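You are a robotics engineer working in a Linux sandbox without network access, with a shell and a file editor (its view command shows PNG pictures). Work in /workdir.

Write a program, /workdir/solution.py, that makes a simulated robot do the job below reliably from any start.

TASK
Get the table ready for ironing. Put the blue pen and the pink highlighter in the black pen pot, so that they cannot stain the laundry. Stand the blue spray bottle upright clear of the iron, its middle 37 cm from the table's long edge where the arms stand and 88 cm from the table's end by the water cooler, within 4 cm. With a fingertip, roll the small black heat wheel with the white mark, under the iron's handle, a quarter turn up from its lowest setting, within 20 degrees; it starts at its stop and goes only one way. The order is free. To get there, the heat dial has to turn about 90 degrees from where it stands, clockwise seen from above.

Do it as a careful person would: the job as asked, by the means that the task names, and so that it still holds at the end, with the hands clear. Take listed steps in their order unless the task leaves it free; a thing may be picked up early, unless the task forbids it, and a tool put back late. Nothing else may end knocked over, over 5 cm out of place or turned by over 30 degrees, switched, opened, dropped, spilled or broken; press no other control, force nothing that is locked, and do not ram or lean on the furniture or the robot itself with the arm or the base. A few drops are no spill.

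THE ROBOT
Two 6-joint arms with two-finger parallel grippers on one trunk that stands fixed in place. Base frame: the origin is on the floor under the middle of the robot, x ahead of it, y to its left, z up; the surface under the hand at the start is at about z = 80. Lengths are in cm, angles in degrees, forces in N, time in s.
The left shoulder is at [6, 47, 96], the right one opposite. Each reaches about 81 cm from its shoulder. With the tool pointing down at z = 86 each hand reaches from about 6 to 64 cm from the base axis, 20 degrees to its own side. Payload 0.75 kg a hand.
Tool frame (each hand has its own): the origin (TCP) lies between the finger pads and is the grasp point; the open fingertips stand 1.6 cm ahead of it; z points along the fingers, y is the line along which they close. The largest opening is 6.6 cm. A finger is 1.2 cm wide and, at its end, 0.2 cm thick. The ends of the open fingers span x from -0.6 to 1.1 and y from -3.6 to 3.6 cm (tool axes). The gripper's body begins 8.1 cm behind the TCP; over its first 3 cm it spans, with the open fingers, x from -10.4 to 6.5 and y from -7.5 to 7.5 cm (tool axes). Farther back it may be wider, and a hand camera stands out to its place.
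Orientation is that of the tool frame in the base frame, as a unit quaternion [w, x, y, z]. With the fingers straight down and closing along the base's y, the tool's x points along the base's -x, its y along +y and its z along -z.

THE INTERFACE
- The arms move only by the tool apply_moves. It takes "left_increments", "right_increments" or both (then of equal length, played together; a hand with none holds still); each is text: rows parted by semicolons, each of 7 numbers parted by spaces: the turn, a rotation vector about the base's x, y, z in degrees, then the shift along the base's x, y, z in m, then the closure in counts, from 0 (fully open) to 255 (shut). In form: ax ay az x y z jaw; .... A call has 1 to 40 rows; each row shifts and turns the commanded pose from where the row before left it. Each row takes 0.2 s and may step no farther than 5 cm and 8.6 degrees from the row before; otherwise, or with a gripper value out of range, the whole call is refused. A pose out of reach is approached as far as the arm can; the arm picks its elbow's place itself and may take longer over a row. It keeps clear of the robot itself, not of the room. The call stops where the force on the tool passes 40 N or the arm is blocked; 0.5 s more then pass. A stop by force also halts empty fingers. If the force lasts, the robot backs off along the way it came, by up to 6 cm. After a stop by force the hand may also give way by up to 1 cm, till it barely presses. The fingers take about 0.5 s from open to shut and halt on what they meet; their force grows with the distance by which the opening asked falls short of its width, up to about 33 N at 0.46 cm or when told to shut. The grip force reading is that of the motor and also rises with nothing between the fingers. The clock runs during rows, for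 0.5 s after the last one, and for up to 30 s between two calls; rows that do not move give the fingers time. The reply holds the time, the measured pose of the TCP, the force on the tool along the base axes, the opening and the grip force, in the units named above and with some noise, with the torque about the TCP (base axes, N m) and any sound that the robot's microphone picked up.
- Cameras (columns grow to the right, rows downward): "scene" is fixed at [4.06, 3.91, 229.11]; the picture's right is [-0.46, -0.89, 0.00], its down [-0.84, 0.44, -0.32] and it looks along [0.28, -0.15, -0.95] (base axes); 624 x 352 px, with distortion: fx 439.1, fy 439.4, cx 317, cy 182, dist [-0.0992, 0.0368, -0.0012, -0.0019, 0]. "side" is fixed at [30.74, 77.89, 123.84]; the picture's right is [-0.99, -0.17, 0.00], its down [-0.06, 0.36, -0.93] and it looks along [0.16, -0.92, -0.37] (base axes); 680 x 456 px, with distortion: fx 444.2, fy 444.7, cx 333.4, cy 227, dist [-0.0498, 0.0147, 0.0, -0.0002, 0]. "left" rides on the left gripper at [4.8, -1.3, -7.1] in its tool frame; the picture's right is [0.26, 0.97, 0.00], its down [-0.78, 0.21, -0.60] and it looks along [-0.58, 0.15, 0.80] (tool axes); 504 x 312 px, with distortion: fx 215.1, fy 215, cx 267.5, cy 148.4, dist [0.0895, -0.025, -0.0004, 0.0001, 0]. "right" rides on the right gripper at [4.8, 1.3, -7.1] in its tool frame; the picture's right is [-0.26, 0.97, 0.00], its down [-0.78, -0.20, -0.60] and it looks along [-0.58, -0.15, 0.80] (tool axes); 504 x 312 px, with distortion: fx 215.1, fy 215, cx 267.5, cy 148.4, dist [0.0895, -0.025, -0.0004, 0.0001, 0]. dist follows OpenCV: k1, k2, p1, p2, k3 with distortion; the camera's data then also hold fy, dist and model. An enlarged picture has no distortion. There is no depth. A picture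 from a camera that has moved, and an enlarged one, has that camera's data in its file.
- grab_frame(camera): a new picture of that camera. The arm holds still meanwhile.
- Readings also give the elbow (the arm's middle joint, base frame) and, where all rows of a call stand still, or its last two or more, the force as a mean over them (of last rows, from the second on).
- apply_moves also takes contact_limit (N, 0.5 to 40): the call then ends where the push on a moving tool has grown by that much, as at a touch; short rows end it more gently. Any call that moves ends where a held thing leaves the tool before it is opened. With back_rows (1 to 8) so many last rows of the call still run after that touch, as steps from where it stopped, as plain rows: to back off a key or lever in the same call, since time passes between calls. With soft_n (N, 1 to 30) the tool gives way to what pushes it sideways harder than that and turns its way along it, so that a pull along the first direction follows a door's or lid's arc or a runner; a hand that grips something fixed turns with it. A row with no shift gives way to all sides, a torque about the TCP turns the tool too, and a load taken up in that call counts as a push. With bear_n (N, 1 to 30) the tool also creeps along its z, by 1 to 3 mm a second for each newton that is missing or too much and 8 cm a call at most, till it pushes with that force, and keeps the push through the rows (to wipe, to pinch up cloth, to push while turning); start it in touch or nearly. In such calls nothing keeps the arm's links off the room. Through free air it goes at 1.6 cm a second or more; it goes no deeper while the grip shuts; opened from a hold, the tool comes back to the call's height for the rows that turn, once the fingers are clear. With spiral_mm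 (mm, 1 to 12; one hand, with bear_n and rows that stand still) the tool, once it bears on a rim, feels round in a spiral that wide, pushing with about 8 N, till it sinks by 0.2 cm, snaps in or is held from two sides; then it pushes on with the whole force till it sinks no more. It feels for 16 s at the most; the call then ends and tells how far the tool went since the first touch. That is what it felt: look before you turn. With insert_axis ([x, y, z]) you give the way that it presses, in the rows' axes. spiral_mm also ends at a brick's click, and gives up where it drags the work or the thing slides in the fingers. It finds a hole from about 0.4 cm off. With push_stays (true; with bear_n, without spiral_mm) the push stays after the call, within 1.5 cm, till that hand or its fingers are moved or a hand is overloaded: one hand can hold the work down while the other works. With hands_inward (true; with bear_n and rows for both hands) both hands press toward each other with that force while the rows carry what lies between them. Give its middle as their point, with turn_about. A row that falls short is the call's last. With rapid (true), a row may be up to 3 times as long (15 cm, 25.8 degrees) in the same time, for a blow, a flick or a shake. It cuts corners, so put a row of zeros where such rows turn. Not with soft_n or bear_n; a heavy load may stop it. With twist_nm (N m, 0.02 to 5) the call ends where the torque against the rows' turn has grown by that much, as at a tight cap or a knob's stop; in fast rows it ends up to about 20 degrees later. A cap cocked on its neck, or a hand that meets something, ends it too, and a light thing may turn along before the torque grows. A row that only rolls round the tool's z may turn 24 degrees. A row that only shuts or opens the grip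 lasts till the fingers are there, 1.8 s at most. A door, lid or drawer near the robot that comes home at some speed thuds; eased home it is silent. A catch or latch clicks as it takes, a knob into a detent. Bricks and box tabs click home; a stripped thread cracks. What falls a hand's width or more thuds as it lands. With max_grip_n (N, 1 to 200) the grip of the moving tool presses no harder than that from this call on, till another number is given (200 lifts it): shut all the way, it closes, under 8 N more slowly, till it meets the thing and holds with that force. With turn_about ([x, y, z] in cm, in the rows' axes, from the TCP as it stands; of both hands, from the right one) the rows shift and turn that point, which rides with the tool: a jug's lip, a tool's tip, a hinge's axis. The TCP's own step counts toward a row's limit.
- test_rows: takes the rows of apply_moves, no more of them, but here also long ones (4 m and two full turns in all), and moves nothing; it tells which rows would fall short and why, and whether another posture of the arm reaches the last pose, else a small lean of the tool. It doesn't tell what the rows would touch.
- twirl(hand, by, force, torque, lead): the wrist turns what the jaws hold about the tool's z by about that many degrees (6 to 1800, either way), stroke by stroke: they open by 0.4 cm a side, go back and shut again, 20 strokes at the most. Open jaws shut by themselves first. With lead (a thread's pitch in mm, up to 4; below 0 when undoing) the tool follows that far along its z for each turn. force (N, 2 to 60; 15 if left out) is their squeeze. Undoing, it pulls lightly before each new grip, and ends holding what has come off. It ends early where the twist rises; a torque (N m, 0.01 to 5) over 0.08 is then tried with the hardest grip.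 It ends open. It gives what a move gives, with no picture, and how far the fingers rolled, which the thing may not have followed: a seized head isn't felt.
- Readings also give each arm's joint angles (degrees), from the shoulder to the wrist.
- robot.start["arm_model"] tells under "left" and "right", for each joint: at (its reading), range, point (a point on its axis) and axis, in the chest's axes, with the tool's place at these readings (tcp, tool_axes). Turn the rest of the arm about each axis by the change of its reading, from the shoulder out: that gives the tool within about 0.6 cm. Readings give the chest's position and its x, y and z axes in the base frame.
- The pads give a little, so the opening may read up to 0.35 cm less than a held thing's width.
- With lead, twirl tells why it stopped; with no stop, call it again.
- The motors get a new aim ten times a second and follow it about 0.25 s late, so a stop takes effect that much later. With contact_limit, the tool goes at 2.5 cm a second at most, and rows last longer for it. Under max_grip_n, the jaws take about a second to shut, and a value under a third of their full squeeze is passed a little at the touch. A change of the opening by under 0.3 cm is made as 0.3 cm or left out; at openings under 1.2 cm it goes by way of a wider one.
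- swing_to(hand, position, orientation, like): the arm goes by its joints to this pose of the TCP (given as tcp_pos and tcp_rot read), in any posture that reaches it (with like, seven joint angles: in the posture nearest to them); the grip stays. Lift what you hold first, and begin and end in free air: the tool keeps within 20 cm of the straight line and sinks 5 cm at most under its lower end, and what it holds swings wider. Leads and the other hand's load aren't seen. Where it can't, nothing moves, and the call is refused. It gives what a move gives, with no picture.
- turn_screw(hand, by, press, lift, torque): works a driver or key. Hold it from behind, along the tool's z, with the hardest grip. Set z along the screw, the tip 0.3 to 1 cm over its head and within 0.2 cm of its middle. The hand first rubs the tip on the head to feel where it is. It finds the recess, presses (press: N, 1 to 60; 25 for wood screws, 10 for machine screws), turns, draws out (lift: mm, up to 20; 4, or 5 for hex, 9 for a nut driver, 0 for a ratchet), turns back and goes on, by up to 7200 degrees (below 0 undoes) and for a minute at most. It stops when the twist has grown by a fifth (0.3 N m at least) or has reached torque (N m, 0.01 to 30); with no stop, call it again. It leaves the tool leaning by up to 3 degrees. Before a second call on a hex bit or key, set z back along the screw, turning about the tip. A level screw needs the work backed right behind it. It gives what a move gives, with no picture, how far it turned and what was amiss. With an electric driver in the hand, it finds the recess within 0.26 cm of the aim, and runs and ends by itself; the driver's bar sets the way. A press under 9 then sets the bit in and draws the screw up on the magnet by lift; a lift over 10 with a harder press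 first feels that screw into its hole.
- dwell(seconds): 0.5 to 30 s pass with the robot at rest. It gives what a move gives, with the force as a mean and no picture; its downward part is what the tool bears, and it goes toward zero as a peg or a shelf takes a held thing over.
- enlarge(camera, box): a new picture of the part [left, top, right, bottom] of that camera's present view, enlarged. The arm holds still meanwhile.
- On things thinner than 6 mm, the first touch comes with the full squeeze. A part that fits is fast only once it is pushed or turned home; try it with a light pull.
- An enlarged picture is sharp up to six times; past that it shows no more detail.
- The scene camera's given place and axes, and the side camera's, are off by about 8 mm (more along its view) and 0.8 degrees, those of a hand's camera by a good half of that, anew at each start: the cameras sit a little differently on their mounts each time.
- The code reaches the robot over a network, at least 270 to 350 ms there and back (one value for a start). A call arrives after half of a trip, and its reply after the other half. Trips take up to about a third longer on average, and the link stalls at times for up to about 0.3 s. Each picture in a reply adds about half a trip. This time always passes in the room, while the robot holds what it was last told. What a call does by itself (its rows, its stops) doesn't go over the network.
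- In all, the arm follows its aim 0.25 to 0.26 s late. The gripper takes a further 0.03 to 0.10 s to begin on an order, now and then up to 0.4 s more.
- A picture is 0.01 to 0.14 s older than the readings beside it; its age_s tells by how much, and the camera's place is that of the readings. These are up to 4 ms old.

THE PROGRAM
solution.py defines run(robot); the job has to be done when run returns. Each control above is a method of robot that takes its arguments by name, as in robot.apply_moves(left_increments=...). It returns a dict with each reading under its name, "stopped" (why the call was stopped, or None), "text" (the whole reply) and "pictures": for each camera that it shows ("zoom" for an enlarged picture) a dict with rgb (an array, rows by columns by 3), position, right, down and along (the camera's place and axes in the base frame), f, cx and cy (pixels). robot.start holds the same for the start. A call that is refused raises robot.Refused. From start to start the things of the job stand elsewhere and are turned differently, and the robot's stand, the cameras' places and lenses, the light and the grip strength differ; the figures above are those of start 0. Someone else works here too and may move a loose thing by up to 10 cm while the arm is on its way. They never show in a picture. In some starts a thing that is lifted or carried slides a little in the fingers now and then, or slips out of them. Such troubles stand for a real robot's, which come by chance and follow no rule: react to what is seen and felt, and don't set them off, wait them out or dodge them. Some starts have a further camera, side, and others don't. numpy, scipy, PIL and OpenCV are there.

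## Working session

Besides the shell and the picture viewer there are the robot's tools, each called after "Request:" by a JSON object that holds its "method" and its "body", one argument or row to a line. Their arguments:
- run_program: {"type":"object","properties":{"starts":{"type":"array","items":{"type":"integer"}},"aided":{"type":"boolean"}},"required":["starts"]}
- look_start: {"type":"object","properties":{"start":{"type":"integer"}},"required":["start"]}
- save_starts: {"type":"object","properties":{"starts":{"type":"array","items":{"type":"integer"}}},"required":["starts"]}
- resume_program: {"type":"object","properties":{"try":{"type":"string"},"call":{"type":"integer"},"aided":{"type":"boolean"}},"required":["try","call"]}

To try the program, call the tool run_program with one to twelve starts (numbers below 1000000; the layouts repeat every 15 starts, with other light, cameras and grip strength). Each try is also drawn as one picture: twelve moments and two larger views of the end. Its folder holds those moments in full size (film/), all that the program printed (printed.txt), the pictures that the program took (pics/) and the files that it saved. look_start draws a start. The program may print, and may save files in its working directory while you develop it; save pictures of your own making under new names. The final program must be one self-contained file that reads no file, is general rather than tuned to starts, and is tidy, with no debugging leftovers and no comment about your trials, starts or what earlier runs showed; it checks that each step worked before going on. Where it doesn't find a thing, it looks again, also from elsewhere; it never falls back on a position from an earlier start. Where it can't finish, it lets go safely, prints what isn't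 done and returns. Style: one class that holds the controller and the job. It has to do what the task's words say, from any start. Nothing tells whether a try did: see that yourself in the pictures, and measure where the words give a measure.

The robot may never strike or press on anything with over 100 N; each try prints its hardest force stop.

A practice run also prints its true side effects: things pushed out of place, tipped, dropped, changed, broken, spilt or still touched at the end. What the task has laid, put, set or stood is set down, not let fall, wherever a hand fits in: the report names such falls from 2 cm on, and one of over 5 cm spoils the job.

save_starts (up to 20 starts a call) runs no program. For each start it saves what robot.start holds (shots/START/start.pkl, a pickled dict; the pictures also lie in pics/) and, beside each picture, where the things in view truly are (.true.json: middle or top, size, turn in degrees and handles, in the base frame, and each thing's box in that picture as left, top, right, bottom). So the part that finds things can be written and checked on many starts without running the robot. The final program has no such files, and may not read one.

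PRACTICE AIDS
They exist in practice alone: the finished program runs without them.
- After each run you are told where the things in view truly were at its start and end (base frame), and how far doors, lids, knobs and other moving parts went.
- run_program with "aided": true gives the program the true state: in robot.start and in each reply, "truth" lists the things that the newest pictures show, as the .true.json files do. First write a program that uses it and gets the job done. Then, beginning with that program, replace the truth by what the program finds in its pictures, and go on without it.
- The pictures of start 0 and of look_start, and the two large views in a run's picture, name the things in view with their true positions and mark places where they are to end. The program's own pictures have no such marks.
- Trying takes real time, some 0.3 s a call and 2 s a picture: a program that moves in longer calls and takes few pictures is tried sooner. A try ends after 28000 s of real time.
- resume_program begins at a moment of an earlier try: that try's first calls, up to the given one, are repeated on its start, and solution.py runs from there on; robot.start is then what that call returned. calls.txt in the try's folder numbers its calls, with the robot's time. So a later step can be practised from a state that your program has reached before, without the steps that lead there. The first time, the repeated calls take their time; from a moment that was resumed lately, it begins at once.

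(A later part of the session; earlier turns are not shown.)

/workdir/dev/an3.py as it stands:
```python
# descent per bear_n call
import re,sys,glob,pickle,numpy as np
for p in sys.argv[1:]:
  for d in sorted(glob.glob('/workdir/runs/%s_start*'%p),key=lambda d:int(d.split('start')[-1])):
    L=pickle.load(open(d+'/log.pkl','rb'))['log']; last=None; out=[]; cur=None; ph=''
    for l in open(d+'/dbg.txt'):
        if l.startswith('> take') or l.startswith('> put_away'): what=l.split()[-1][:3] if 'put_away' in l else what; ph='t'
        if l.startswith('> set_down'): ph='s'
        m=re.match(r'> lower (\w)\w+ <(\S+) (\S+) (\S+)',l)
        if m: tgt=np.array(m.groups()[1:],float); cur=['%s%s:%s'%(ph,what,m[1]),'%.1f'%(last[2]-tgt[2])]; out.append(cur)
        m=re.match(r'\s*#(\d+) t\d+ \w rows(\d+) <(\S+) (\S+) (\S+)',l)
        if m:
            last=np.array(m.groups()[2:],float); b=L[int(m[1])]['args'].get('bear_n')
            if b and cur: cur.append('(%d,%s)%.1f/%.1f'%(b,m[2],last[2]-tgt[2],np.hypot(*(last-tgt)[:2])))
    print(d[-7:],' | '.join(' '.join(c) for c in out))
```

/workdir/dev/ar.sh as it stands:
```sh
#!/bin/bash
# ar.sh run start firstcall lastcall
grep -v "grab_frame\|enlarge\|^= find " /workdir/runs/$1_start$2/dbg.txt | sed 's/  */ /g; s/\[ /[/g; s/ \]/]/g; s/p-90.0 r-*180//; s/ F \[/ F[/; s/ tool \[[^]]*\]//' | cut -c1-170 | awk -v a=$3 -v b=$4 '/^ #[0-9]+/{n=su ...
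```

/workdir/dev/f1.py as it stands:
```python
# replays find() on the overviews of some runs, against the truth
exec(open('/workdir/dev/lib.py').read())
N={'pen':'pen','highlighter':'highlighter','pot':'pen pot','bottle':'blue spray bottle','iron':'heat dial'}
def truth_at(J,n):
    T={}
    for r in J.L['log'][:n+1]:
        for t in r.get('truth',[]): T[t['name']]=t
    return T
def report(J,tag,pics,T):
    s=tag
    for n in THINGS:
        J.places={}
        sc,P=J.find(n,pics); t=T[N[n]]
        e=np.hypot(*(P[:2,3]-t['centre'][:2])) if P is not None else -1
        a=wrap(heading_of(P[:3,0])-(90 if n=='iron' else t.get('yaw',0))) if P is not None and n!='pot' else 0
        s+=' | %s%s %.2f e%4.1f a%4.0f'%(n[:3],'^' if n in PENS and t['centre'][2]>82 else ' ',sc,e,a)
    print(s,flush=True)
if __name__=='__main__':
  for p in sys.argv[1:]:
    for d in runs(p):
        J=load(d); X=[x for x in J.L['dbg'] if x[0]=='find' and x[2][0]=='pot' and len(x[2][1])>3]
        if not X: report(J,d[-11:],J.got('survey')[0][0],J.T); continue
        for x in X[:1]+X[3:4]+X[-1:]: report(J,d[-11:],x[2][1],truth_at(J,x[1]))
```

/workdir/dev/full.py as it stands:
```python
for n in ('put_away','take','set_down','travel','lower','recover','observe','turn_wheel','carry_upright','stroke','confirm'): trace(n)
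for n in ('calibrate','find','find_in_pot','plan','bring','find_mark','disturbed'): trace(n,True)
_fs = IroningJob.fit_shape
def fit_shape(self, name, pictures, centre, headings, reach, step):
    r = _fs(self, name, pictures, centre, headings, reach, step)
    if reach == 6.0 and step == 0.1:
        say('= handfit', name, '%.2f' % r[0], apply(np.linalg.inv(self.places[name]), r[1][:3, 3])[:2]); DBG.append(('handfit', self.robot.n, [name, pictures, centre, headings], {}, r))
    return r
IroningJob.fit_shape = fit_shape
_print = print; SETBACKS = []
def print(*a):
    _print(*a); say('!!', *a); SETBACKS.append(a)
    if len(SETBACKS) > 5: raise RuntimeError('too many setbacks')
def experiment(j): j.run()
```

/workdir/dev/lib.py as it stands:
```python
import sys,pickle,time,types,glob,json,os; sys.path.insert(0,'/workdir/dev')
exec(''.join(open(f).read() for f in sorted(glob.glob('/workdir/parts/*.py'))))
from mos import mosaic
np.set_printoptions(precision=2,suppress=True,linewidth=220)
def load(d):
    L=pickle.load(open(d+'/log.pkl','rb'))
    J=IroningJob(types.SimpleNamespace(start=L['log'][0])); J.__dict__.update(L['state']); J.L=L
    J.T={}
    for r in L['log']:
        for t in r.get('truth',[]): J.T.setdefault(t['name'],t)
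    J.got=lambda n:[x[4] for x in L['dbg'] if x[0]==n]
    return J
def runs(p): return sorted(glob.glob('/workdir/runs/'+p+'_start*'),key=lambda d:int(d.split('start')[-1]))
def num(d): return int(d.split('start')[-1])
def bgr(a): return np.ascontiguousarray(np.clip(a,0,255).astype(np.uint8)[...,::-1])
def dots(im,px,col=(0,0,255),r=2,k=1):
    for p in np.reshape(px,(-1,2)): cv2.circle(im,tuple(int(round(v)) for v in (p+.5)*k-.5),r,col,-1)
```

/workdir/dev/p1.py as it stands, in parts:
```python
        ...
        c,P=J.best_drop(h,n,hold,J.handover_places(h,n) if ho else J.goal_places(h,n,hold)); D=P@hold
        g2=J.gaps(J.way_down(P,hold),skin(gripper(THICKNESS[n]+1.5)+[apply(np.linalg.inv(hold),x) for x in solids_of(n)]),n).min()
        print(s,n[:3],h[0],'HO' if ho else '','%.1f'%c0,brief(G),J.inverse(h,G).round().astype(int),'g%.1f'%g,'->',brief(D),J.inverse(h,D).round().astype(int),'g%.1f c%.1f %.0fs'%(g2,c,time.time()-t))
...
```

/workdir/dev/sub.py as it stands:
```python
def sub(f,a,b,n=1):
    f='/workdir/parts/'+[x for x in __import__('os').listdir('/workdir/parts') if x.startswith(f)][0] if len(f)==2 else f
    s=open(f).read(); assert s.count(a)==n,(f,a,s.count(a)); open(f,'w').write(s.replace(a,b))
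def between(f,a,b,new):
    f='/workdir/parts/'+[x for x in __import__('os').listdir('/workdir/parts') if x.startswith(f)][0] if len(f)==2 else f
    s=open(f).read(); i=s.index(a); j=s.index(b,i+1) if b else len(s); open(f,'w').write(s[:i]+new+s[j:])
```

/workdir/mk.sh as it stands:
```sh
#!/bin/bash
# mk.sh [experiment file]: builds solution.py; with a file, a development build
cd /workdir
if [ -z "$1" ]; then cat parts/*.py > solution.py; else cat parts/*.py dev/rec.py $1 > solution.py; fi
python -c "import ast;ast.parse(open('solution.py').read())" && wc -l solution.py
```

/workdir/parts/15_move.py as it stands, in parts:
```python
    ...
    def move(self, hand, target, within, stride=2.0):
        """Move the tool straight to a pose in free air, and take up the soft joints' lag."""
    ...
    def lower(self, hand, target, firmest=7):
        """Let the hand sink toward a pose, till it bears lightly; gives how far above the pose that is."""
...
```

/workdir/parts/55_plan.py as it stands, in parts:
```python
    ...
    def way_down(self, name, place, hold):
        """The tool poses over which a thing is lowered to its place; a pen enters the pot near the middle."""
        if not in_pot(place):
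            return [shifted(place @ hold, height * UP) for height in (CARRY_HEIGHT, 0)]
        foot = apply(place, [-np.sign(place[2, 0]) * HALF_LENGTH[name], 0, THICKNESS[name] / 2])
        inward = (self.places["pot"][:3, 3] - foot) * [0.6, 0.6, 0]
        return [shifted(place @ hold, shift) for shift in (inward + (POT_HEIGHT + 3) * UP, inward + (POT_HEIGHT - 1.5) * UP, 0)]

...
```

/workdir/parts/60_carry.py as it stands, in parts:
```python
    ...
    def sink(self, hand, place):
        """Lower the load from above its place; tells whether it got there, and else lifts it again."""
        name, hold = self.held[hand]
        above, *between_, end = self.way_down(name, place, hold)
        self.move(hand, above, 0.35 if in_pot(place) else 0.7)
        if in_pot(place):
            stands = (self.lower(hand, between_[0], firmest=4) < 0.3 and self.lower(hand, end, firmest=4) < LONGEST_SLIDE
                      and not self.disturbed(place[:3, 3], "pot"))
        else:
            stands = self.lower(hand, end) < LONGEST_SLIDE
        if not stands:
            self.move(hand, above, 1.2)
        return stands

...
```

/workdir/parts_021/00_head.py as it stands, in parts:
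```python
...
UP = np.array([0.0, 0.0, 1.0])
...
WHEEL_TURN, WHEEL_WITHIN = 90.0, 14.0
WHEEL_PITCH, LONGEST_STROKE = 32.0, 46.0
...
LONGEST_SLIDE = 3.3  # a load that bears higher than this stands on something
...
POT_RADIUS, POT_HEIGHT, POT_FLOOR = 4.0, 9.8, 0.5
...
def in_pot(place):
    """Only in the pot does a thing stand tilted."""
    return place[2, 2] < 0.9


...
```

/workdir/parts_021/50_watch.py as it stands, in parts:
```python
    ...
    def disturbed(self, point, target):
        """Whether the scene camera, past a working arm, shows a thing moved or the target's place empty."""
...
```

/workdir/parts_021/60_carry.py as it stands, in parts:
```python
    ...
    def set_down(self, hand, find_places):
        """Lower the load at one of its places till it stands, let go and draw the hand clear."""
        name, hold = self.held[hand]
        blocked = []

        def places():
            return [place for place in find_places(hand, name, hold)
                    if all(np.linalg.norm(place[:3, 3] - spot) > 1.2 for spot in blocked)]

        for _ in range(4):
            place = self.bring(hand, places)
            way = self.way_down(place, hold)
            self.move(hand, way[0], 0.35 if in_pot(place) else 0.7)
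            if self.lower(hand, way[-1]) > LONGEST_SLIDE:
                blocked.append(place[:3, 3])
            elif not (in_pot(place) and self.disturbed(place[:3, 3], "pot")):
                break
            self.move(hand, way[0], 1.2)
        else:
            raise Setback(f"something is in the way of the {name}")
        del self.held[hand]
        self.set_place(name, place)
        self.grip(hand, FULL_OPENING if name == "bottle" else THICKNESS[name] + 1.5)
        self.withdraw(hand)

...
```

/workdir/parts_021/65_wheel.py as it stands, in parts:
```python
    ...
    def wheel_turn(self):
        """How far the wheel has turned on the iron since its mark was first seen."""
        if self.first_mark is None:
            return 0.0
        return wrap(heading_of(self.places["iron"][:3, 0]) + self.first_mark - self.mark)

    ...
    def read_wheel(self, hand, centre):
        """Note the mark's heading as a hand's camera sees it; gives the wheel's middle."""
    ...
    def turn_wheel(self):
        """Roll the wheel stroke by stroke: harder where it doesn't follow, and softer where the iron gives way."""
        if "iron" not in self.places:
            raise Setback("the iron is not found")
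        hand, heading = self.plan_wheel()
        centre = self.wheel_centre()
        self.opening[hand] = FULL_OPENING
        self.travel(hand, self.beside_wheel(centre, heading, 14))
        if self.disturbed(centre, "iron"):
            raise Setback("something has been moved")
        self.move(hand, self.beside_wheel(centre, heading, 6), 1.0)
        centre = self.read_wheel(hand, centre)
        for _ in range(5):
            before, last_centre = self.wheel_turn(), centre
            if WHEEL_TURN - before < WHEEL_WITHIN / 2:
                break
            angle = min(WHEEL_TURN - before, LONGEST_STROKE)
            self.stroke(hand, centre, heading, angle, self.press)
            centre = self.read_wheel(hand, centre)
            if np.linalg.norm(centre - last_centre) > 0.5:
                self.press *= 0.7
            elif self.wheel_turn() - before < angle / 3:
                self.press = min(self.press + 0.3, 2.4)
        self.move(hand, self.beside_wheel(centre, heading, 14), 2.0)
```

```bash
cd /workdir; python - <<'E'
exec(open('/workdir/dev/sub.py').read())
sub('55','inward + (POT_HEIGHT - 1.5) * UP','inward + (POT_HEIGHT - 2.5) * UP')
between('60','        above, *between_, end','        if not stands:','''        way = self.way_down(name, place, hold)
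        self.move(hand, way[0], 0.35 if in_pot(place) else 0.7)
        if in_pot(place):
            stands = (self.lower(hand, way[1], firmest=4) < 0.6 and self.lower(hand, way[2], firmest=4) < LONGEST_SLIDE
                      and not self.disturbed(place[:3, 3], "pot"))
        else:
            stands = self.lower(hand, way[1]) < LONGEST_SLIDE
''')
sub('60','''            self.move(hand, above, 1.2)
        return stands''','''            self.move(hand, way[0], 1.2)
        return stands''')
sub('65','''        centre = self.read_wheel(hand, centre)
        for _ in range(5):
''','''        centre, overshoot = self.read_wheel(hand, centre), 0.0
        for _ in range(5):
''')
sub('65','''            angle = min(WHEEL_TURN - before, LONGEST_STROKE)
''','''            angle = np.clip(WHEEL_TURN - before - overshoot - 3, 5, LONGEST_STROKE)
''')
sub('65','''            centre = self.read_wheel(hand, centre)
            if np.linalg''','''            centre = self.read_wheel(hand, centre)
            overshoot = np.clip(self.wheel_turn() - before - angle, 0, 12)
            if np.linalg''')
E
sed -i 's/J.way_down(P,hold)/J.way_down(n,P,hold)/' dev/p1.py; ./mk.sh dev/full.py
```

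```text
1362 solution.py
```

Request:
{"method": "run_program", "body": {
  "starts": [6,7,8,13,22,29,15,16,17,18,19,20],
  "aided": true
}}

```text
start 6: the program crashed; ended at 434 s after 234 calls; force stops 0; side effects: none; picture: runs/022_start6/film.png
truly, at the start (base frame, cm): heat dial middle [74.0, -21.0, 86.3], turned to 0.0 degrees (shut 0.0, open 210.0); pen middle [42.1, 24.8, 80.5], turned -168.0 degrees; pen pot middle [42.8, 14.1, 84.9], turned 65.0 degrees; highlighter middle [41.6, -9.4, 80.8], turned 13.0 degrees; blue spray bottle middle [56.0, -5.0, 86.9], turned -90.0 degrees; packing table top [89.0, 17.0, 80.0], turned -90.0 degrees; strip of tape middle [41.5, -79.8, 80.0], turned -90.0 degrees; strip of tape middle [47.5, -79.8, 80.0], turned -90.0 degrees; trigger middle [56.0, -1.5, 94.3], turned to -0.0 degrees (shut 0.0, open 20.0); strip of tape middle [53.5, -79.8, 80.0], turned -90.0 degrees; spray head middle [56.0, -3.9, 89.5], turned -90.0 degrees
truly, at the end (base frame, cm): heat dial middle [74.0, -21.0, 86.3], turned to 84.0 degrees (shut 0.0, open 210.0); pen middle [50.8, 21.4, 80.4], turned -166.0 degrees; pen pot middle [42.8, 13.9, 84.9], turned 64.0 degrees; highlighter middle [42.9, 14.1, 85.9], turned -111.0 degrees; blue spray bottle middle [65.7, 27.3, 86.9], turned -1.0 degrees; packing table top [89.0, 17.0, 80.0], turned -90.0 degrees; strip of tape middle [41.5, -79.8, 80.0], turned -90.0 degrees; strip of tape middle [47.5, -79.8, 80.0], turned -90.0 degrees
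truly, parts that move: heat dial turns from 0 (shut) to 210 (open) degrees: 0 at the start, 0 to 84.1 on the way, 84 at the end; trigger turns from 0 (shut) to 20 (open) degrees: -0 at the start, -0 to -0 on the way, -0 at the end
~~~~~^^^^^^^^^^^^^^^^^^^^^
  File "solution.py", line 1265, in attempt
    print(f"Setback: {setback}")
    ~~~~~^^^^^^^^^^^^^^^^^^^^^^^
  File "solution.py", line 1361, in print
    if len(SETBACKS) > 5: raise RuntimeError('too many setbacks')
                          ^^^^^^^^^^^^^^^^^^^^^^^^^^^^^^^^^^^^^^^
RuntimeError: too many setbacks

Traceback (most recent call last):
  File "solution.py", line 1263, in attempt
    step(*arguments)
    ~~~~^^^^^^^^^^^^
  File "solution.py", line 1339, in f
    r = inner(self, *a, **k)
  File "solution.py", line 1144, in put_away
    hand, hold, handover = self.plan(name)
                           ~~~~~~~~~^^^^^^
  File "solution.py", line 1339, in f
    r = inner(self, *a, **k)
  File "solution.py", line 1020, in plan
    raise Setback(f"no hand can bring the {name} to its place")
<run_path>.Setback: no hand can bring the pen to its place

During handling of the above exception, another exception occurred:

Traceback (most recent call last):
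  File "solution.py", line 1346, in run
    try: experiment(job)
         ~~~~~~~~~~^^^^^
  File "solution.py", line 1362, in experiment
    def experiment(j): j.run()
                       ~~~~~^^
  File "solution.py", line 1277, in run
    if not (self.attempt(self.turn_wheel) if task == "wheel" else self.attempt(self.put_away, task)):
                                                                  ~~~~~~~~~~~~^^^^^^^^^^^^^^^^^^^^^
  File "solution.py", line 1265, in attempt
    print(f"Setback: {setback}")
    ~~~~~^^^^^^^^^^^^^^^^^^^^^^^
  File "solution.py", line 1361, in print
    if len(SETBACKS) > 5: raise RuntimeError('too many setbacks')
                          ^^^^^^^^^^^^^^^^^^^^^^^^^^^^^^^^^^^^^^^
RuntimeError: too many setbacks

During handling of the above exception, another exception occurred:

Traceback (most recent call last):
  File "solution.py", line 1347, in run
    except Exception: say(traceback.format_exc()); print(traceback.format_exc()[-600:])
                                                   ~~~~~^^^^^^^^^^^^^^^^^^^^^^^^^^^^^^^
  File "solution.py", line 1361, in print
    if len(SETBACKS) > 5: raise RuntimeError('too many setbacks')
                          ^^^^^^^^^^^^^^^^^^^^^^^^^^^^^^^^^^^^^^^
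RuntimeError: too many setbacks

start 7: the program ran to its end; ended at 618 s after 312 calls; force stops 0; side effects: none; picture: runs/022_start7/film.png
truly, at the start (base frame, cm): heat dial middle [69.0, -31.0, 86.3], turned to 0.0 degrees (shut 0.0, open 210.0); pen middle [37.8, 14.4, 80.5], turned -5.0 degrees; pen pot middle [44.2, -3.4, 84.9], turned -83.0 degrees; highlighter middle [53.3, -31.8, 80.8], turned 97.0 degrees; blue spray bottle middle [51.0, -15.0, 86.9], turned -90.0 degrees; packing table top [84.0, 7.0, 80.0], turned -90.0 degrees; trigger middle [51.0, -11.5, 94.3], turned to -0.0 degrees (shut 0.0, open 20.0); strip of tape middle [36.5, -89.8, 80.0], turned -90.0 degrees; spray head middle [51.0, -13.9, 89.5], turned -90.0 degrees; strip of tape middle [42.5, -89.8, 80.0], turned -90.0 degrees; strip of tape middle [48.5, -89.8, 80.0], turned -90.0 degrees
truly, at the end (base frame, cm): heat dial middle [69.0, -31.0, 86.3], turned to 92.5 degrees (shut 0.0, open 210.0); pen middle [44.2, -4.4, 86.2], turned 145.0 degrees; pen pot middle [44.2, -3.4, 84.9], turned -83.0 degrees; highlighter middle [44.4, -2.5, 86.2], turned 99.0 degrees; blue spray bottle middle [60.0, 17.3, 86.9], turned -26.0 degrees; packing table top [84.0, 7.0, 80.0], turned -90.0 degrees; strip of tape middle [36.5, -89.8, 80.0], turned -90.0 degrees; strip of tape middle [42.5, -89.8, 80.0], turned -90.0 degrees
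truly, parts that move: heat dial turns from 0 (shut) to 210 (open) degrees: 0 at the start, 0 to 92.5 on the way, 92.5 at the end; trigger turns from 0 (shut) to 20 (open) degrees: -0 at the start, -0 to -0 on the way, -0 at the end
The table is ready for ironing.

start 8: the program ran to its end; ended at 452 s after 224 calls; force stops 0; side effects: none; picture: runs/022_start8/film.png
truly, at the start (base frame, cm): heat dial middle [69.0, -21.0, 86.3], turned to 0.0 degrees (shut 0.0, open 210.0); pen middle [49.9, 32.4, 80.5], turned -43.0 degrees; pen pot middle [40.9, 12.8, 84.9], turned -137.0 degrees; highlighter middle [42.5, -32.4, 80.8], turned -176.0 degrees; blue spray bottle middle [51.0, -5.0, 86.9], turned -90.0 degrees; packing table top [84.0, 17.0, 80.0], turned -90.0 degrees; strip of tape middle [36.5, -79.8, 80.0], turned -90.0 degrees; strip of tape middle [42.5, -79.8, 80.0], turned -90.0 degrees; trigger middle [51.0, -1.5, 94.3], turned to -0.0 degrees (shut 0.0, open 20.0); spray head middle [51.0, -3.9, 89.5], turned -90.0 degrees; strip of tape middle [48.5, -79.8, 80.0], turned -90.0 degrees
truly, at the end (base frame, cm): heat dial middle [69.0, -21.0, 86.3], turned to 86.4 degrees (shut 0.0, open 210.0); pen middle [40.8, 11.9, 86.3], turned 100.0 degrees; pen pot middle [40.1, 12.3, 84.9], turned -136.0 degrees; highlighter middle [39.6, 13.2, 86.0], turned 42.0 degrees; blue spray bottle middle [60.7, 26.9, 86.9], turned -50.0 degrees; packing table top [84.0, 17.0, 80.0], turned -90.0 degrees; strip of tape middle [36.5, -79.8, 80.0], turned -90.0 degrees; strip of tape middle [42.5, -79.8, 80.0], turned -90.0 degrees; strip of tape middle [48.5, -79.8, 80.0], turned -90.0 degrees
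truly, parts that move: heat dial turns from 0 (shut) to 210 (open) degrees: 0 at the start, 0 to 86.4 on the way, 86.4 at the end; trigger turns from 0 (shut) to 20 (open) degrees: -0 at the start, -0 to -0 on the way, -0 at the end
The table is ready for ironing.

start 13: the program ran to its end; ended at 497 s after 263 calls; force stops 0; side effects: none; picture: runs/022_start13/film.png
truly, at the start (base frame, cm): heat dial middle [74.0, -21.0, 86.3], turned to 0.0 degrees (shut 0.0, open 210.0); pen middle [49.8, 29.6, 80.5], turned 44.0 degrees; pen pot middle [45.0, 10.2, 84.9], turned -14.0 degrees; highlighter middle [46.6, -14.7, 80.8], turned -153.0 degrees; blue spray bottle middle [56.0, -5.0, 86.9], turned -90.0 degrees; packing table top [89.0, 17.0, 80.0], turned -90.0 degrees; strip of tape middle [41.5, -79.8, 80.0], turned -90.0 degrees; strip of tape middle [47.5, -79.8, 80.0], turned -90.0 degrees; strip of tape middle [53.5, -79.8, 80.0], turned -90.0 degrees; trigger middle [56.0, -1.5, 94.3], turned to -0.0 degrees (shut 0.0, open 20.0); spray head middle [56.0, -3.9, 89.5], turned -90.0 degrees
truly, at the end (base frame, cm): heat dial middle [74.0, -21.0, 86.3], turned to 85.4 degrees (shut 0.0, open 210.0); pen middle [45.6, 10.0, 86.2], turned 163.0 degrees; pen pot middle [45.1, 10.1, 84.9], turned -15.0 degrees; highlighter middle [46.0, 11.4, 86.4], turned 72.0 degrees; blue spray bottle middle [65.5, 26.7, 86.9], turned -4.0 degrees; packing table top [89.0, 17.0, 80.0], turned -90.0 degrees; strip of tape middle [41.5, -79.8, 80.0], turned -90.0 degrees; strip of tape middle [47.5, -79.8, 80.0], turned -90.0 degrees
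truly, parts that move: heat dial turns from 0 (shut) to 210 (open) degrees: 0 at the start, 0 to 85.4 on the way, 85.4 at the end; trigger turns from 0 (shut) to 20 (open) degrees: -0 at the start, -0 to -0 on the way, -0 at the end
Setback: the highlighter slipped out of the fingers
The table is ready for ironing.

start 22: the program ran to its end; ended at 514 s after 246 calls; force stops 0; side effects: none; picture: runs/022_start22/film.png
truly, at the start (base frame, cm): heat dial middle [69.0, -31.0, 86.3], turned to 0.0 degrees (shut 0.0, open 210.0); pen middle [37.8, 14.4, 80.5], turned -5.0 degrees; pen pot middle [44.2, -3.4, 84.9], turned -83.0 degrees; highlighter middle [53.3, -31.8, 80.8], turned 97.0 degrees; blue spray bottle middle [51.0, -15.0, 86.9], turned -90.0 degrees; packing table top [84.0, 7.0, 80.0], turned -90.0 degrees; trigger middle [51.0, -11.5, 94.3], turned to -0.0 degrees (shut 0.0, open 20.0); spray head middle [51.0, -13.9, 89.5], turned -90.0 degrees; strip of tape middle [36.5, -89.8, 80.0], turned -90.0 degrees; strip of tape middle [42.5, -89.8, 80.0], turned -90.0 degrees; strip of tape middle [48.5, -89.8, 80.0], turned -90.0 degrees
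truly, at the end (base frame, cm): heat dial middle [69.0, -31.0, 86.3], turned to 87.5 degrees (shut 0.0, open 210.0); pen middle [45.3, -3.1, 86.4], turned 129.0 degrees; pen pot middle [44.2, -3.4, 84.9], turned -84.0 degrees; highlighter middle [44.9, -4.8, 86.4], turned -49.0 degrees; blue spray bottle middle [60.9, 17.5, 86.9], turned -24.0 degrees; packing table top [84.0, 7.0, 80.0], turned -90.0 degrees; strip of tape middle [36.5, -89.8, 80.0], turned -90.0 degrees; strip of tape middle [42.5, -89.8, 80.0], turned -90.0 degrees
truly, parts that move: heat dial turns from 0 (shut) to 210 (open) degrees: 0 at the start, 0 to 87.5 on the way, 87.5 at the end; trigger turns from 0 (shut) to 20 (open) degrees: -0 at the start, -0 to -0 on the way, -0 at the end
The table is ready for ironing.

start 29: the program ran to its end; ended at 615 s after 313 calls; force stops 0; side effects: none; picture: runs/022_start29/film.png
truly, at the start (base frame, cm): heat dial middle [69.0, -21.0, 86.3], turned to 0.0 degrees (shut 0.0, open 210.0); pen middle [49.6, 26.9, 80.5], turned 89.0 degrees; pen pot middle [46.2, 12.7, 84.9], turned 161.0 degrees; highlighter middle [34.7, -25.6, 80.8], turned -42.0 degrees; blue spray bottle middle [51.0, -5.0, 86.9], turned -90.0 degrees; packing table top [84.0, 17.0, 80.0], turned -90.0 degrees; trigger middle [51.0, -1.5, 94.3], turned to -0.0 degrees (shut 0.0, open 20.0); spray head middle [51.0, -3.9, 89.5], turned -90.0 degrees; strip of tape middle [36.5, -79.8, 80.0], turned -90.0 degrees; strip of tape middle [42.5, -79.8, 80.0], turned -90.0 degrees; strip of tape middle [48.5, -79.8, 80.0], turned -90.0 degrees
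truly, at the end (base frame, cm): heat dial middle [69.0, -21.0, 86.3], turned to 87.6 degrees (shut 0.0, open 210.0); pen middle [46.2, 11.2, 86.4], turned 174.0 degrees; pen pot middle [45.9, 12.5, 84.9], turned 160.0 degrees; highlighter middle [46.2, 12.9, 85.9], turned -75.0 degrees; blue spray bottle middle [60.2, 27.4, 86.9], turned -50.0 degrees; packing table top [84.0, 17.0, 80.0], turned -90.0 degrees; strip of tape middle [36.5, -79.8, 80.0], turned -90.0 degrees; strip of tape middle [42.5, -79.8, 80.0], turned -90.0 degrees; strip of tape middle [48.5, -79.8, 80.0], turned -90.0 degrees
truly, parts that move: heat dial turns from 0 (shut) to 210 (open) degrees: 0 at the start, 0 to 87.6 on the way, 87.6 at the end; trigger turns from 0 (shut) to 20 (open) degrees: -0 at the start, -0 to -0 on the way, -0 at the end
Setback: something has been moved
Setback: the pen slipped out of the fingers
The table is ready for ironing.

start 15: the program ran to its end; ended at 539 s after 279 calls; force stops 0; side effects: none; picture: runs/022_start15/film.png
truly, at the start (base frame, cm): heat dial middle [69.0, -21.0, 86.3], turned to 0.0 degrees (shut 0.0, open 210.0); pen middle [40.1, 27.9, 80.5], turned -149.0 degrees; pen pot middle [44.5, 16.5, 84.9], turned 171.0 degrees; highlighter middle [44.7, -4.3, 80.8], turned 91.0 degrees; blue spray bottle middle [51.0, -5.0, 86.9], turned -90.0 degrees; packing table top [84.0, 17.0, 80.0], turned -90.0 degrees; strip of tape middle [36.5, -79.8, 80.0], turned -90.0 degrees; strip of tape middle [42.5, -79.8, 80.0], turned -90.0 degrees; trigger middle [51.0, -1.5, 94.3], turned to -0.0 degrees (shut 0.0, open 20.0); spray head middle [51.0, -3.9, 89.5], turned -90.0 degrees; strip of tape middle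 [48.5, -79.8, 80.0], turned -90.0 degrees; creased handkerchief middle [65.8, -61.3, 80.1], its own corners [[51.8, -48.6, 80.1], [52.7, -73.4, 80.2], [78.2, -73.1, 80.1], [77.3, -48.2, 80.1]], 100% lying open
truly, at the end (base frame, cm): heat dial middle [69.0, -21.0, 86.3], turned to 87.2 degrees (shut 0.0, open 210.0); pen middle [44.7, 17.9, 86.4], turned 177.0 degrees; pen pot middle [44.1, 16.7, 84.9], turned 172.0 degrees; highlighter middle [45.1, 16.3, 86.2], turned -179.0 degrees; blue spray bottle middle [60.0, 26.3, 86.9], turned -49.0 degrees; packing table top [84.0, 17.0, 80.0], turned -90.0 degrees; strip of tape middle [36.5, -79.8, 80.0], turned -90.0 degrees; strip of tape middle [42.5, -79.8, 80.0], turned -90.0 degrees; strip of tape middle [48.5, -79.8, 80.0], turned -90.0 degrees
truly, parts that move: heat dial turns from 0 (shut) to 210 (open) degrees: 0 at the start, 0 to 87.2 on the way, 87.2 at the end; trigger turns from 0 (shut) to 20 (open) degrees: -0 at the start, -0 to -0 on the way, -0 at the end
The table is ready for ironing.

start 16: the program ran to its end; ended at 524 s after 265 calls; force stops 0; side effects: none; picture: runs/022_start16/film.png
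truly, at the start (base frame, cm): heat dial middle [69.0, -31.0, 86.3], turned to 0.0 degrees (shut 0.0, open 210.0); pen middle [38.6, 15.6, 80.5], turned -73.0 degrees; pen pot middle [46.0, -3.5, 84.9], turned 37.0 degrees; highlighter middle [33.5, -22.8, 80.8], turned 52.0 degrees; blue spray bottle middle [51.0, -15.0, 86.9], turned -90.0 degrees; packing table top [84.0, 7.0, 80.0], turned -90.0 degrees; trigger middle [51.0, -11.5, 94.3], turned to -0.0 degrees (shut 0.0, open 20.0); spray head middle [51.0, -13.9, 89.5], turned -90.0 degrees; strip of tape middle [42.5, -89.8, 80.0], turned -90.0 degrees
truly, at the end (base frame, cm): heat dial middle [69.0, -31.0, 86.3], turned to 84.0 degrees (shut 0.0, open 210.0); pen middle [45.8, -4.1, 86.3], turned 121.0 degrees; pen pot middle [46.0, -3.5, 84.9], turned 37.0 degrees; highlighter middle [47.9, -2.9, 86.5], turned -161.0 degrees; blue spray bottle middle [60.1, 17.9, 86.9], turned -24.0 degrees; packing table top [84.0, 7.0, 80.0], turned -90.0 degrees; strip of tape middle [36.5, -89.8, 80.0], turned -90.0 degrees
truly, parts that move: heat dial turns from 0 (shut) to 210 (open) degrees: 0 at the start, 0 to 84 on the way, 84 at the end; trigger turns from 0 (shut) to 20 (open) degrees: -0 at the start, -0 to -0 on the way, -0 at the end
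Setback: the pen slipped out of the fingers
The table is ready for ironing.

start 17: the program ran to its end; ended at 494 s after 236 calls; force stops 0; side effects: none; picture: runs/022_start17/film.png
truly, at the start (base frame, cm): heat dial middle [69.0, -21.0, 86.3], turned to 0.0 degrees (shut 0.0, open 210.0); pen middle [48.3, 34.1, 80.5], turned 100.0 degrees; pen pot middle [42.4, 8.4, 84.9], turned 173.0 degrees; highlighter middle [31.9, -21.3, 80.8], turned -103.0 degrees; blue spray bottle middle [51.0, -5.0, 86.9], turned -90.0 degrees; packing table top [84.0, 17.0, 80.0], turned -90.0 degrees; strip of tape middle [36.5, -79.8, 80.0], turned -90.0 degrees; strip of tape middle [42.5, -79.8, 80.0], turned -90.0 degrees; trigger middle [51.0, -1.5, 94.3], turned to -0.0 degrees (shut 0.0, open 20.0); strip of tape middle [48.5, -79.8, 80.0], turned -90.0 degrees; spray head middle [51.0, -3.9, 89.5], turned -90.0 degrees; creased handkerchief middle [65.8, -61.3, 80.1], its own corners [[51.8, -48.6, 80.1], [52.8, -73.4, 80.2], [78.2, -73.1, 80.1], [77.3, -48.2, 80.1]], 100% lying open
truly, at the end (base frame, cm): heat dial middle [69.0, -21.0, 86.3], turned to 83.9 degrees (shut 0.0, open 210.0); pen middle [39.6, 8.9, 87.4], turned 169.0 degrees; pen pot middle [42.4, 8.4, 84.9], turned 173.0 degrees; highlighter middle [43.4, 9.8, 86.4], turned -128.0 degrees; blue spray bottle middle [60.8, 27.3, 86.9], turned -49.0 degrees; packing table top [84.0, 17.0, 80.0], turned -90.0 degrees; strip of tape middle [36.5, -79.8, 80.0], turned -90.0 degrees; strip of tape middle [42.5, -79.8, 80.0], turned -90.0 degrees; strip of tape middle [48.5, -79.8, 80.0], turned -90.0 degrees
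truly, parts that move: heat dial turns from 0 (shut) to 210 (open) degrees: 0 at the start, 0 to 83.9 on the way, 83.9 at the end; trigger turns from 0 (shut) to 20 (open) degrees: -0 at the start, -0 to -0 on the way, -0 at the end
The table is ready for ironing.

start 18: the program ran to its end; ended at 559 s after 292 calls; force stops 0; side effects: none; picture: runs/022_start18/film.png
truly, at the start (base frame, cm): heat dial middle [69.0, -21.0, 86.3], turned to 0.0 degrees (shut 0.0, open 210.0); pen middle [48.5, 29.4, 80.5], turned 98.0 degrees; pen pot middle [45.2, 15.0, 84.9], turned -173.0 degrees; highlighter middle [42.8, -30.4, 80.8], turned 5.0 degrees; blue spray bottle middle [51.0, -5.0, 86.9], turned -90.0 degrees; packing table top [84.0, 17.0, 80.0], turned -90.0 degrees; trigger middle [51.0, -1.5, 94.3], turned to -0.0 degrees (shut 0.0, open 20.0); strip of tape middle [36.5, -79.8, 80.0], turned -90.0 degrees; spray head middle [51.0, -3.9, 89.5], turned -90.0 degrees; strip of tape middle [42.5, -79.8, 80.0], turned -90.0 degrees; strip of tape middle [48.5, -79.8, 80.0], turned -90.0 degrees
truly, at the end (base frame, cm): heat dial middle [69.0, -21.0, 86.3], turned to 84.7 degrees (shut 0.0, open 210.0); pen middle [46.3, 15.6, 86.4], turned -33.0 degrees; pen pot middle [45.2, 15.0, 84.9], turned -172.0 degrees; highlighter middle [46.1, 14.1, 86.3], turned 154.0 degrees; blue spray bottle middle [60.6, 26.1, 86.9], turned -50.0 degrees; packing table top [84.0, 17.0, 80.0], turned -90.0 degrees; strip of tape middle [36.5, -79.8, 80.0], turned -90.0 degrees; strip of tape middle [42.5, -79.8, 80.0], turned -90.0 degrees; strip of tape middle [48.5, -79.8, 80.0], turned -90.0 degrees
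truly, parts that move: heat dial turns from 0 (shut) to 210 (open) degrees: 0 at the start, 0 to 84.7 on the way, 84.7 at the end; trigger turns from 0 (shut) to 20 (open) degrees: -0 at the start, -0 to -0 on the way, -0 at the end
The table is ready for ironing.

start 19: the program ran to its end; ended at 552 s after 308 calls; force stops 0; side effects: none; picture: runs/022_start19/film.png
truly, at the start (base frame, cm): heat dial middle [69.0, -21.0, 86.3], turned to 0.0 degrees (shut 0.0, open 210.0); pen middle [33.5, 23.2, 80.5], turned 124.0 degrees; pen pot middle [43.5, 7.8, 84.9], turned 118.0 degrees; highlighter middle [36.4, -15.0, 80.8], turned 23.0 degrees; blue spray bottle middle [51.0, -5.0, 86.9], turned -90.0 degrees; packing table top [84.0, 17.0, 80.0], turned -90.0 degrees; strip of tape middle [36.5, -79.8, 80.0], turned -90.0 degrees; trigger middle [51.0, -1.5, 94.3], turned to -0.0 degrees (shut 0.0, open 20.0); strip of tape middle [42.5, -79.8, 80.0], turned -90.0 degrees; spray head middle [51.0, -3.9, 89.5], turned -90.0 degrees; strip of tape middle [48.5, -79.8, 80.0], turned -90.0 degrees
truly, at the end (base frame, cm): heat dial middle [69.1, -21.1, 86.3], turned to 85.8 degrees (shut 0.0, open 210.0); pen middle [43.3, 7.3, 86.4], turned -58.0 degrees; pen pot middle [43.3, 7.9, 84.9], turned 116.0 degrees; highlighter middle [44.4, 9.2, 86.4], turned -144.0 degrees; blue spray bottle middle [60.9, 27.2, 86.9], turned -52.0 degrees; packing table top [84.0, 17.0, 80.0], turned -90.0 degrees; strip of tape middle [36.5, -79.8, 80.0], turned -90.0 degrees; strip of tape middle [42.5, -79.8, 80.0], turned -90.0 degrees; strip of tape middle [48.5, -79.8, 80.0], turned -90.0 degrees
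truly, parts that move: heat dial turns from 0 (shut) to 210 (open) degrees: 0 at the start, 0 to 85.8 on the way, 85.8 at the end; trigger turns from 0 (shut) to 20 (open) degrees: -0 at the start, -0 to -0 on the way, -0 at the end
The table is ready for ironing.

start 20: the program ran to its end; ended at 497 s after 242 calls; force stops 0; side effects: none; picture: runs/022_start20/film.png
truly, at the start (base frame, cm): heat dial middle [74.0, -26.0, 86.3], turned to 0.0 degrees (shut 0.0, open 210.0); pen middle [37.7, 16.8, 80.5], turned 21.0 degrees; pen pot middle [48.1, 4.1, 84.9], turned -78.0 degrees; highlighter middle [40.7, -25.3, 80.8], turned 51.0 degrees; blue spray bottle middle [56.0, -10.0, 86.9], turned -90.0 degrees; packing table top [89.0, 12.0, 80.0], turned -90.0 degrees; strip of tape middle [41.5, -84.8, 80.0], turned -90.0 degrees; strip of tape middle [47.5, -84.8, 80.0], turned -90.0 degrees; spray head middle [56.0, -8.9, 89.5], turned -90.0 degrees; strip of tape middle [53.5, -84.8, 80.0], turned -90.0 degrees
truly, at the end (base frame, cm): heat dial middle [74.0, -26.0, 86.3], turned to 86.8 degrees (shut 0.0, open 210.0); pen middle [48.6, 3.8, 86.2], turned 142.0 degrees; pen pot middle [48.1, 4.1, 84.9], turned -78.0 degrees; highlighter middle [49.2, 5.3, 86.4], turned 59.0 degrees; blue spray bottle middle [65.5, 21.9, 86.9], turned -23.0 degrees; packing table top [89.0, 12.0, 80.0], turned -90.0 degrees; strip of tape middle [41.5, -84.8, 80.0], turned -90.0 degrees; strip of tape middle [47.5, -84.8, 80.0], turned -90.0 degrees
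truly, parts that move: heat dial turns from 0 (shut) to 210 (open) degrees: 0 at the start, 0 to 86.8 on the way, 86.8 at the end; trigger turns from 0 (shut) to 20 (open) degrees: -0 at the start, -0 to -0 on the way, -0 at the end
The table is ready for ironing.
```

```bash
cd /workdir; python dev/an.py 022; python dev/an3.py 022 | sed 's/| t[^|]*//g'; grep -c swing_to runs/022*/dbg.txt | tr '\n' ' '; grep -n "Setback\|= plan" runs/022_start6/dbg.txt
```

```text
6 | off bot0.9 hig0.6 | wheel 46>43 43>38 5>0 | #59 bottle 0.3 (confirm left bottle); #68 bottle 0.3 (lower left <64.76); #124 pen 6.9 tilt5 (confirm left pen); #125 pen 2.5 tilt54 (confirm left pen); #126 Setback: something has been moved; #134 Setback: no hand can bring the pen to its place; #219 Setback: no hand can bring the pen to its place; #224 Setback: no hand can bring the pen to its place; #229 Setback: no hand can bring the pen to its place; #234 Setback: no hand can bring the pen to its place
7 | off bot0.7 hig1.2 pen0.7 | wheel 46>46 39>33 7>0 5>12 | HO:bot
8 | off pen0.5 bot0.6 hig0.9 | wheel 46>53 21>31 | #107 bottle 0.2 (confirm left bottle); #149 pot 0.9 (lower right <39.51)
13 | off bot0.5 hig6.2 pen0.6 | wheel 46>32 46>39 13>14 | #65 bottle 0.2 (confirm left bottle); #101 Setback: the highlighter slipped out of the fingers
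15 | off bot0.9 hig1.5 pen1.2 | wheel 46>56 16>23 5>8 | HO:hig; #184 pot 0.4 (lower left <43.45)
16 | off bot0.3 hig0.8 pen5.7 | wheel 46>50 31>33 | HO:bot; #162 Setback: the pen slipped out of the fingers
17 | off bot0.4 hig0.5 pen0.9 | wheel 46>51 28>31 | 
18 | off bot0.8 hig0.7 pen0.7 | wheel 46>25 46>36 24>15 10>9 | #75 bottle 0.3 (lower left <60.43); HO:hig
19 | off bot0.6 hig0.5 pen0.8 | wheel 46>41 43>25 20>16 5>0 5>0 | 
20 | off bot0.5 hig0.3 pen0.8 | wheel 46>34 46>53 | HO:bot; #65 bottle 0.2 (confirm right bottle)
22 | off bot0.9 hig1.1 pen0.8 | wheel 46>42 43>45 | HO:bot
29 | off bot0.7 hig0.5 pen5.7 | wheel 46>56 21>31 | #91 highlighter 5.6 (confirm right highligh); #92 highlighter 2.3 (confirm right highligh); #93 Setback: something has been moved; #156 Setback: the pen slipped out of the fingers; #198 pot 0.3 tilt4 (lower left <44.45); #199 pot 0.3 (lower left <44.45); #238 pot 0.3 (lower left <44.40)
_start6 sbot:l 5.0 (4,20)1.0/0.4 (7,10)-0.1/0.2 | shig:r 5.6 (4,20)1.1/0.4 (4,10)-0.1/0.4 | shig:r 7.2 (4,20)1.2/0.2 (4,10)0.3/0.2 (4,9)0.3/0.2
_start7 sbot:r 4.1 (4,19)0.7/0.2 (7,9)-0.2/0.4 | sbot:l 4.4 (4,20)0.3/0.1 | shig:r 5.7 (4,20)2.2/0.5 (4,13)-0.0/0.3 | shig:r 7.3 (4,20)4.2/0.2 (4,19)-0.2/0.1 | shig:r 5.3 (4,20)-0.3/0.4 | shig:r 7.0 (4,20)0.6/0.2 (4,9)-0.1/0.3 | spen:l 5.4 (4,20)0.9/0.4 (4,9)-0.5/0.3 | spen:l 6.8 (4,20)3.7/0.5 (4,18)-0.2/0.2
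_start8 tpen:l 3.1 (4,16)0.5/0.6 (7,9)0.0/0.5 | spen:l 5.3 (4,20)0.8/0.3 (4,9)-2.0/0.2 | spen:l 5.3 (4,20)-0.4/0.2 | sbot:l 4.2 (4,19)-0.0/0.3 | shig:r 5.6 (4,20)1.4/0.5 (4,11)-0.7/0.3 | shig:r 6.6 (4,20)0.6/0.6 (4,9)0.2/0.5
start13 sbot:l 4.0 (4,18)-0.1/0.3 | shig:r 5.4 (4,20)1.1/0.4 (4,10)-0.3/0.2 | shig:r 7.0 (4,20)0.8/0.2 (4,9)0.0/0.1 | spen:l 5.5 (4,20)-0.7/0.3 | spen:l 6.6 (4,20)0.7/0.7 (4,9)-0.5/0.5
start15 sbot:l 4.8 (4,20)0.6/0.3 (7,9)0.1/0.1 | shig:r 4.5 (4,20)-0.0/0.1 | shig:l 5.4 (4,20)1.1/0.4 (4,10)-0.4/0.2 | shig:l 6.9 (4,20)3.9/0.1 (4,18)0.8/0.2 (4,9)0.9/0.2 | spen:l 5.5 (4,20)-0.8/0.2 | spen:l 6.5 (4,20)0.5/0.5 (4,9)-0.1/0.3
start16 sbot:r 4.6 (4,20)0.0/0.3 | sbot:l 4.5 (4,20)-0.2/0.1 | shig:r 5.5 (4,20)1.4/0.6 (4,11)-0.3/0.4 | shig:r 7.0 (4,20)1.1/0.1 (4,10)0.6/0.2 (4,9)0.6/0.2 | spen:l 5.3 (4,20)1.7/0.5 (4,11)-1.3/0.2 | spen:l 6.0 (4,20)0.6/0.5 (4,9)0.6/0.4
start17 sbot:l 5.0 (4,20)0.8/0.1 (7,9)-0.0/0.1 | shig:r 5.5 (4,20)0.2/0.5 | shig:r 7.5 (4,20)4.4/0.4 (4,20)0.1/0.2 | spen:l 5.4 (4,20)1.5/0.3 (4,11)-1.8/0.1 | spen:l 5.5 (4,20)0.6/0.4 (4,9)0.6/0.4
start18 sbot:l 5.1 (4,20)0.9/0.4 (7,9)0.0/0.3 | shig:r 4.9 (4,20)0.0/0.1 | shig:l 5.2 (4,20)-1.2/0.3 | shig:l 6.1 (4,20)0.3/0.3 | spen:l 5.5 (4,20)2.8/0.4 (4,15)1.1/0.4 (4,10)-0.3/0.3 | spen:l 7.0 (4,20)0.9/0.6 (4,9)-0.4/0.4
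start19 sbot:l 4.3 (4,19)-0.2/0.4 | shig:r 5.4 (4,20)0.1/0.5 | shig:r 7.4 (4,20)4.4/0.1 (4,20)0.2/0.1 | spen:l 5.6 (4,20)1.0/0.3 (4,9)-0.6/0.2 | spen:l 6.7 (4,20)0.9/0.6 (4,9)-0.3/0.3 | spen:l 5.5 (4,20)-0.3/0.1 | spen:l 7.0 (4,20)1.4/0.7 (4,11)-0.4/0.3
start20 sbot:r 4.2 (4,19)0.5/0.6 (7,9)-0.0/0.2 | sbot:l 4.5 (4,20)-0.0/0.4 | shig:r 5.5 (4,20)-0.7/0.2 | shig:r 6.6 (4,20)0.4/0.4 (4,9)0.2/0.2 | spen:l 5.2 (4,20)0.9/0.0 (4,9)-1.9/0.1 | spen:l 5.4 (4,20)0.2/0.5
start22 sbot:r 4.5 (4,20)0.1/0.3 | sbot:l 4.8 (4,20)0.7/0.2 (7,9)0.2/0.3 | shig:r 5.5 (4,20)2.3/0.3 (4,13)0.1/0.3 | shig:r 7.4 (4,20)4.4/0.2 (4,20)-0.3/0.0 | spen:l 5.3 (4,20)1.5/0.7 (4,11)-1.6/0.3 | spen:l 5.7 (4,20)0.1/0.7
start29 sbot:l 4.2 (4,19)-0.1/0.3 | shig:r 5.5 (4,20)0.4/0.3 (4,9)-0.3/0.3 | shig:r 7.0 (4,20)1.3/0.4 (4,11)0.3/0.4 | spen:l 5.3 (4,20)2.0/0.5 (4,12)1.1/0.5 (4,10)-1.2/0.3 | spen:l 6.1 (4,20)4.1/0.7 (4,19)2.3/0.4 (4,13)1.1/0.3 (4,10)0.6/0.3 (4,9)0.6/0.3 | spen:l 5.3 (4,20)2.3/0.4 (4,13)-1.4/0.2 | spen:l 5.9 (4,20)0.5/0.4 (4,9)0.5/0.4
runs/022_start13/dbg.txt:1 runs/022_start15/dbg.txt:0 runs/022_start16/dbg.txt:0 runs/022_start17/dbg.txt:0 runs/022_start18/dbg.txt:0 runs/022_start19/dbg.txt:0 runs/022_start20/dbg.txt:0 runs/022_start22/dbg.txt:0 runs/022_start29/dbg.txt:0 runs/022_start6/dbg.txt:1 runs/022_start7/dbg.txt:0 runs/022_start8/dbg.txt:0 78:= plan bottle -> [left, <0.30 0.00 17.10 h-164 p15.0 r-0>, False] 2.1s
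147:= plan highlighter -> [right, <4.62 -0.00 1.62 h180 p70.0 r180>, False] 0.2s
247:= plan pen -> [left, <5.10 -0.00 1.56 h180 p60.0 r180>, False] 0.4s
270:!! Setback: something has been moved
289:!! Setback: no hand can bring the pen to its place
410:!! Setback: no hand can bring the pen to its place
425:!! Setback: no hand can bring the pen to its place
440:!! Setback: no hand can bring the pen to its place
455:!! Setback: no hand can bring the pen to its place
468:    raise Setback(f"no hand can bring the {name} to its place")
469:<run_path>.Setback: no hand can bring the pen to its place
484:    print(f"Setback: {setback}")
497:    print(f"Setback: {setback}")
```

```bash
cd /workdir; dev/ar.sh 022 6 68 76; cat dev/p1.py; for s in 7 19 29; do grep -n "disturbed.*True" runs/022_start$s/dbg.txt; done; cat dev/f2.py
```

```text
 #68 t161 l rows7 <64.56 28.11 96.05 h1 p13.1 r-1> F[0 1 4] w 6.6 0 q [26 30 98 53 -36 -38] 
 * moved bottle [65.4 27.3 87. -1. 3. 0.] -> [65.7 27.3 86.9 -1. 0. 0.]
 #69 t164 l rows8 <64.66 28.21 100.18 h1 p15.2 r1> F[0 -2 -10] w 6.6 0 q [26 25 96 67 -31 -55] 
 #70 t165 l rows3 <64.69 28.00 102.99 h1 p13.5 r-1> F[1 -1 -8] w 6.6 0 q [26 23 94 69 -30 -56] 
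> observe 
> travel left <28.13 62.50 112.00 h35 p90.0 r0> 
 #71 t168 l rows19 <63.82 33.65 114.79 h-13 p11.3 r-9> F[12 -4 -5] w 6.6 0 q [13 9 93 79 -2 -67] 
 #72 swing_to {'hand': 'left', 'position': [61.19549074569845, 39.0841888920462, 116.8642914554559], 'orientation': [0.5734545005863028, 0.052499797571079095, 0.797660743
 #73 t174 l rows16 <27.88 62.77 113.22 h34 p89.2 r-0> F[3 1 -8] w 6.6 0 q [-37 -16 92 3 101 -2] 
> put_away highlighter 
= plan highlighter -> [right, <4.62 -0.00 1.62 h180 p70.0 r180>, False] 0.2s
> take right highlighter <4.62 -0.00 1.62 h180 p70.0 r180> 
> travel right <37.01 -10.43 90.62 h13 p70.0 r180> 
exec(open('/workdir/dev/lib.py').read())
exec(open('/workdir/dev/rec.py').read().split('class Rec')[0])
def truth(s):
    T={}
    for f in glob.glob(f'/workdir/shots/{s}/pics/*.true.json'):
        for t in json.load(open(f))['things']: T.setdefault(t['name'],t)
    return T
N={'pen':'pen','highlighter':'highlighter','pot':'pen pot','bottle':'blue spray bottle','iron':'heat dial'}
def setup(s):
    J=IroningJob(types.SimpleNamespace(start=pickle.load(open(f'/workdir/shots/{s}/start.pkl','rb')))); T=truth(s)
    o=np.array(T['packing table']['top'])-[84,17,80]; J.edge=pose(np.eye(3),[23+o[0],0,80]); J.goal=np.array([60,27,80.])+o
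    for n,tn in N.items(): J.set_place(n,pose(turn({'bottle':90,'iron':90,'pot':0}.get(n,T[tn].get('yaw'))*UP),[*T[tn]['centre'][:2],80]))
    return J
if __name__=='__main__':
  for s in map(int,sys.argv[1:]):
    J=setup(s)
    for n in J.open_tasks()[:3]:
        t=time.time()
        try: h,hold,ho=J.plan(n)
        except Setback as e: print(s,n,e); continue
        G=J.places[n]@hold; g=J.gaps(J.way_to(n,G),skin(gripper(6.6 if n=='bottle' else THICKNESS[n]+3)),n).min(); c0=J.best_transfer(h,n,J.places[n])[0]
        c,P=J.best_drop(h,n,hold,J.handover_places(h,n) if ho else J.goal_places(h,n,hold)); D=P@hold
        g2=J.gaps(J.way_down(n,P,hold),skin(gripper(THICKNESS[n]+1.5)+[apply(np.linalg.inv(hold),x) for x in solids_of(n)]),n).min()
        print(s,n[:3],h[0],'HO' if ho else '','%.1f'%c0,brief(G),J.inverse(h,G).round().astype(int),'g%.1f'%g,'->',brief(D),J.inverse(h,D).round().astype(int),'g%.1f c%.1f %.0fs'%(g2,c,time.time()-t))
        if n!='bottle':
            J.potted.add(n); hd=heading_of(D[:3,2]); R=aim(hd,-53-90); P=pose(R,J.places['pot'][:3,3]-2.9*level(hd)+.9*UP+HALF_LENGTH[n]*R[:,0]-THICKNESS[n]/2*R[:,2])
        J.set_place(n,P)
293:= disturbed [45.79 -2.91 86.46] pot -> True 0.1s
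316:= disturbed [42.95  9.59 87.51] pot -> True 0.1s
181:= disturbed [ 34.54 -25.81  80.  ] None -> True 1.5s
# scores of the checks with an arm at work, against the truth
exec(open('/workdir/dev/f1.py').read().split("if __name__")[0])
for d in runs(sys.argv[1]):
    J=load(d); seen=set(); k=0
    for x in J.L['dbg']:
        if x[0]!='find' or len(x[2][1])!=2 or x[1] in seen: continue
        seen.add(x[1]); pics=x[2][1]; T=truth_at(J,x[1]); s='%s #%d'%(d[-7:],x[1]); k+=1
        if k>int(sys.argv[2]): break
        for n in THINGS:
            t=T[N[n]]
            if n in PENS and t['centre'][2]>82 or t['centre'][2]>88: s+=' |'+' '*27; continue
            h={'iron':90,'pot':0,'pen':t.get('yaw',0)}.get(n,t.get('yaw',0)+180); c=np.r_[t['centre'][:2],80]; P=pose(turn(h*UP),c); J.places={}
            here,_=J.fit_shape(n,pics,c,[h-4,h,h+4],1.3,.15); sc,F=J.find(n,pics,(c-18,c+18))
            shown=J.sample(pics,apply(P,skin(solids_of(n)))[None])[1].mean()
            s+=' | %s v%.1f %5.2f %5.2f d%4.1f'%(n[:3],shown,here,sc,np.linalg.norm(F[:3,3]-c) if F is not None else -1)
        print(s,flush=True)
```

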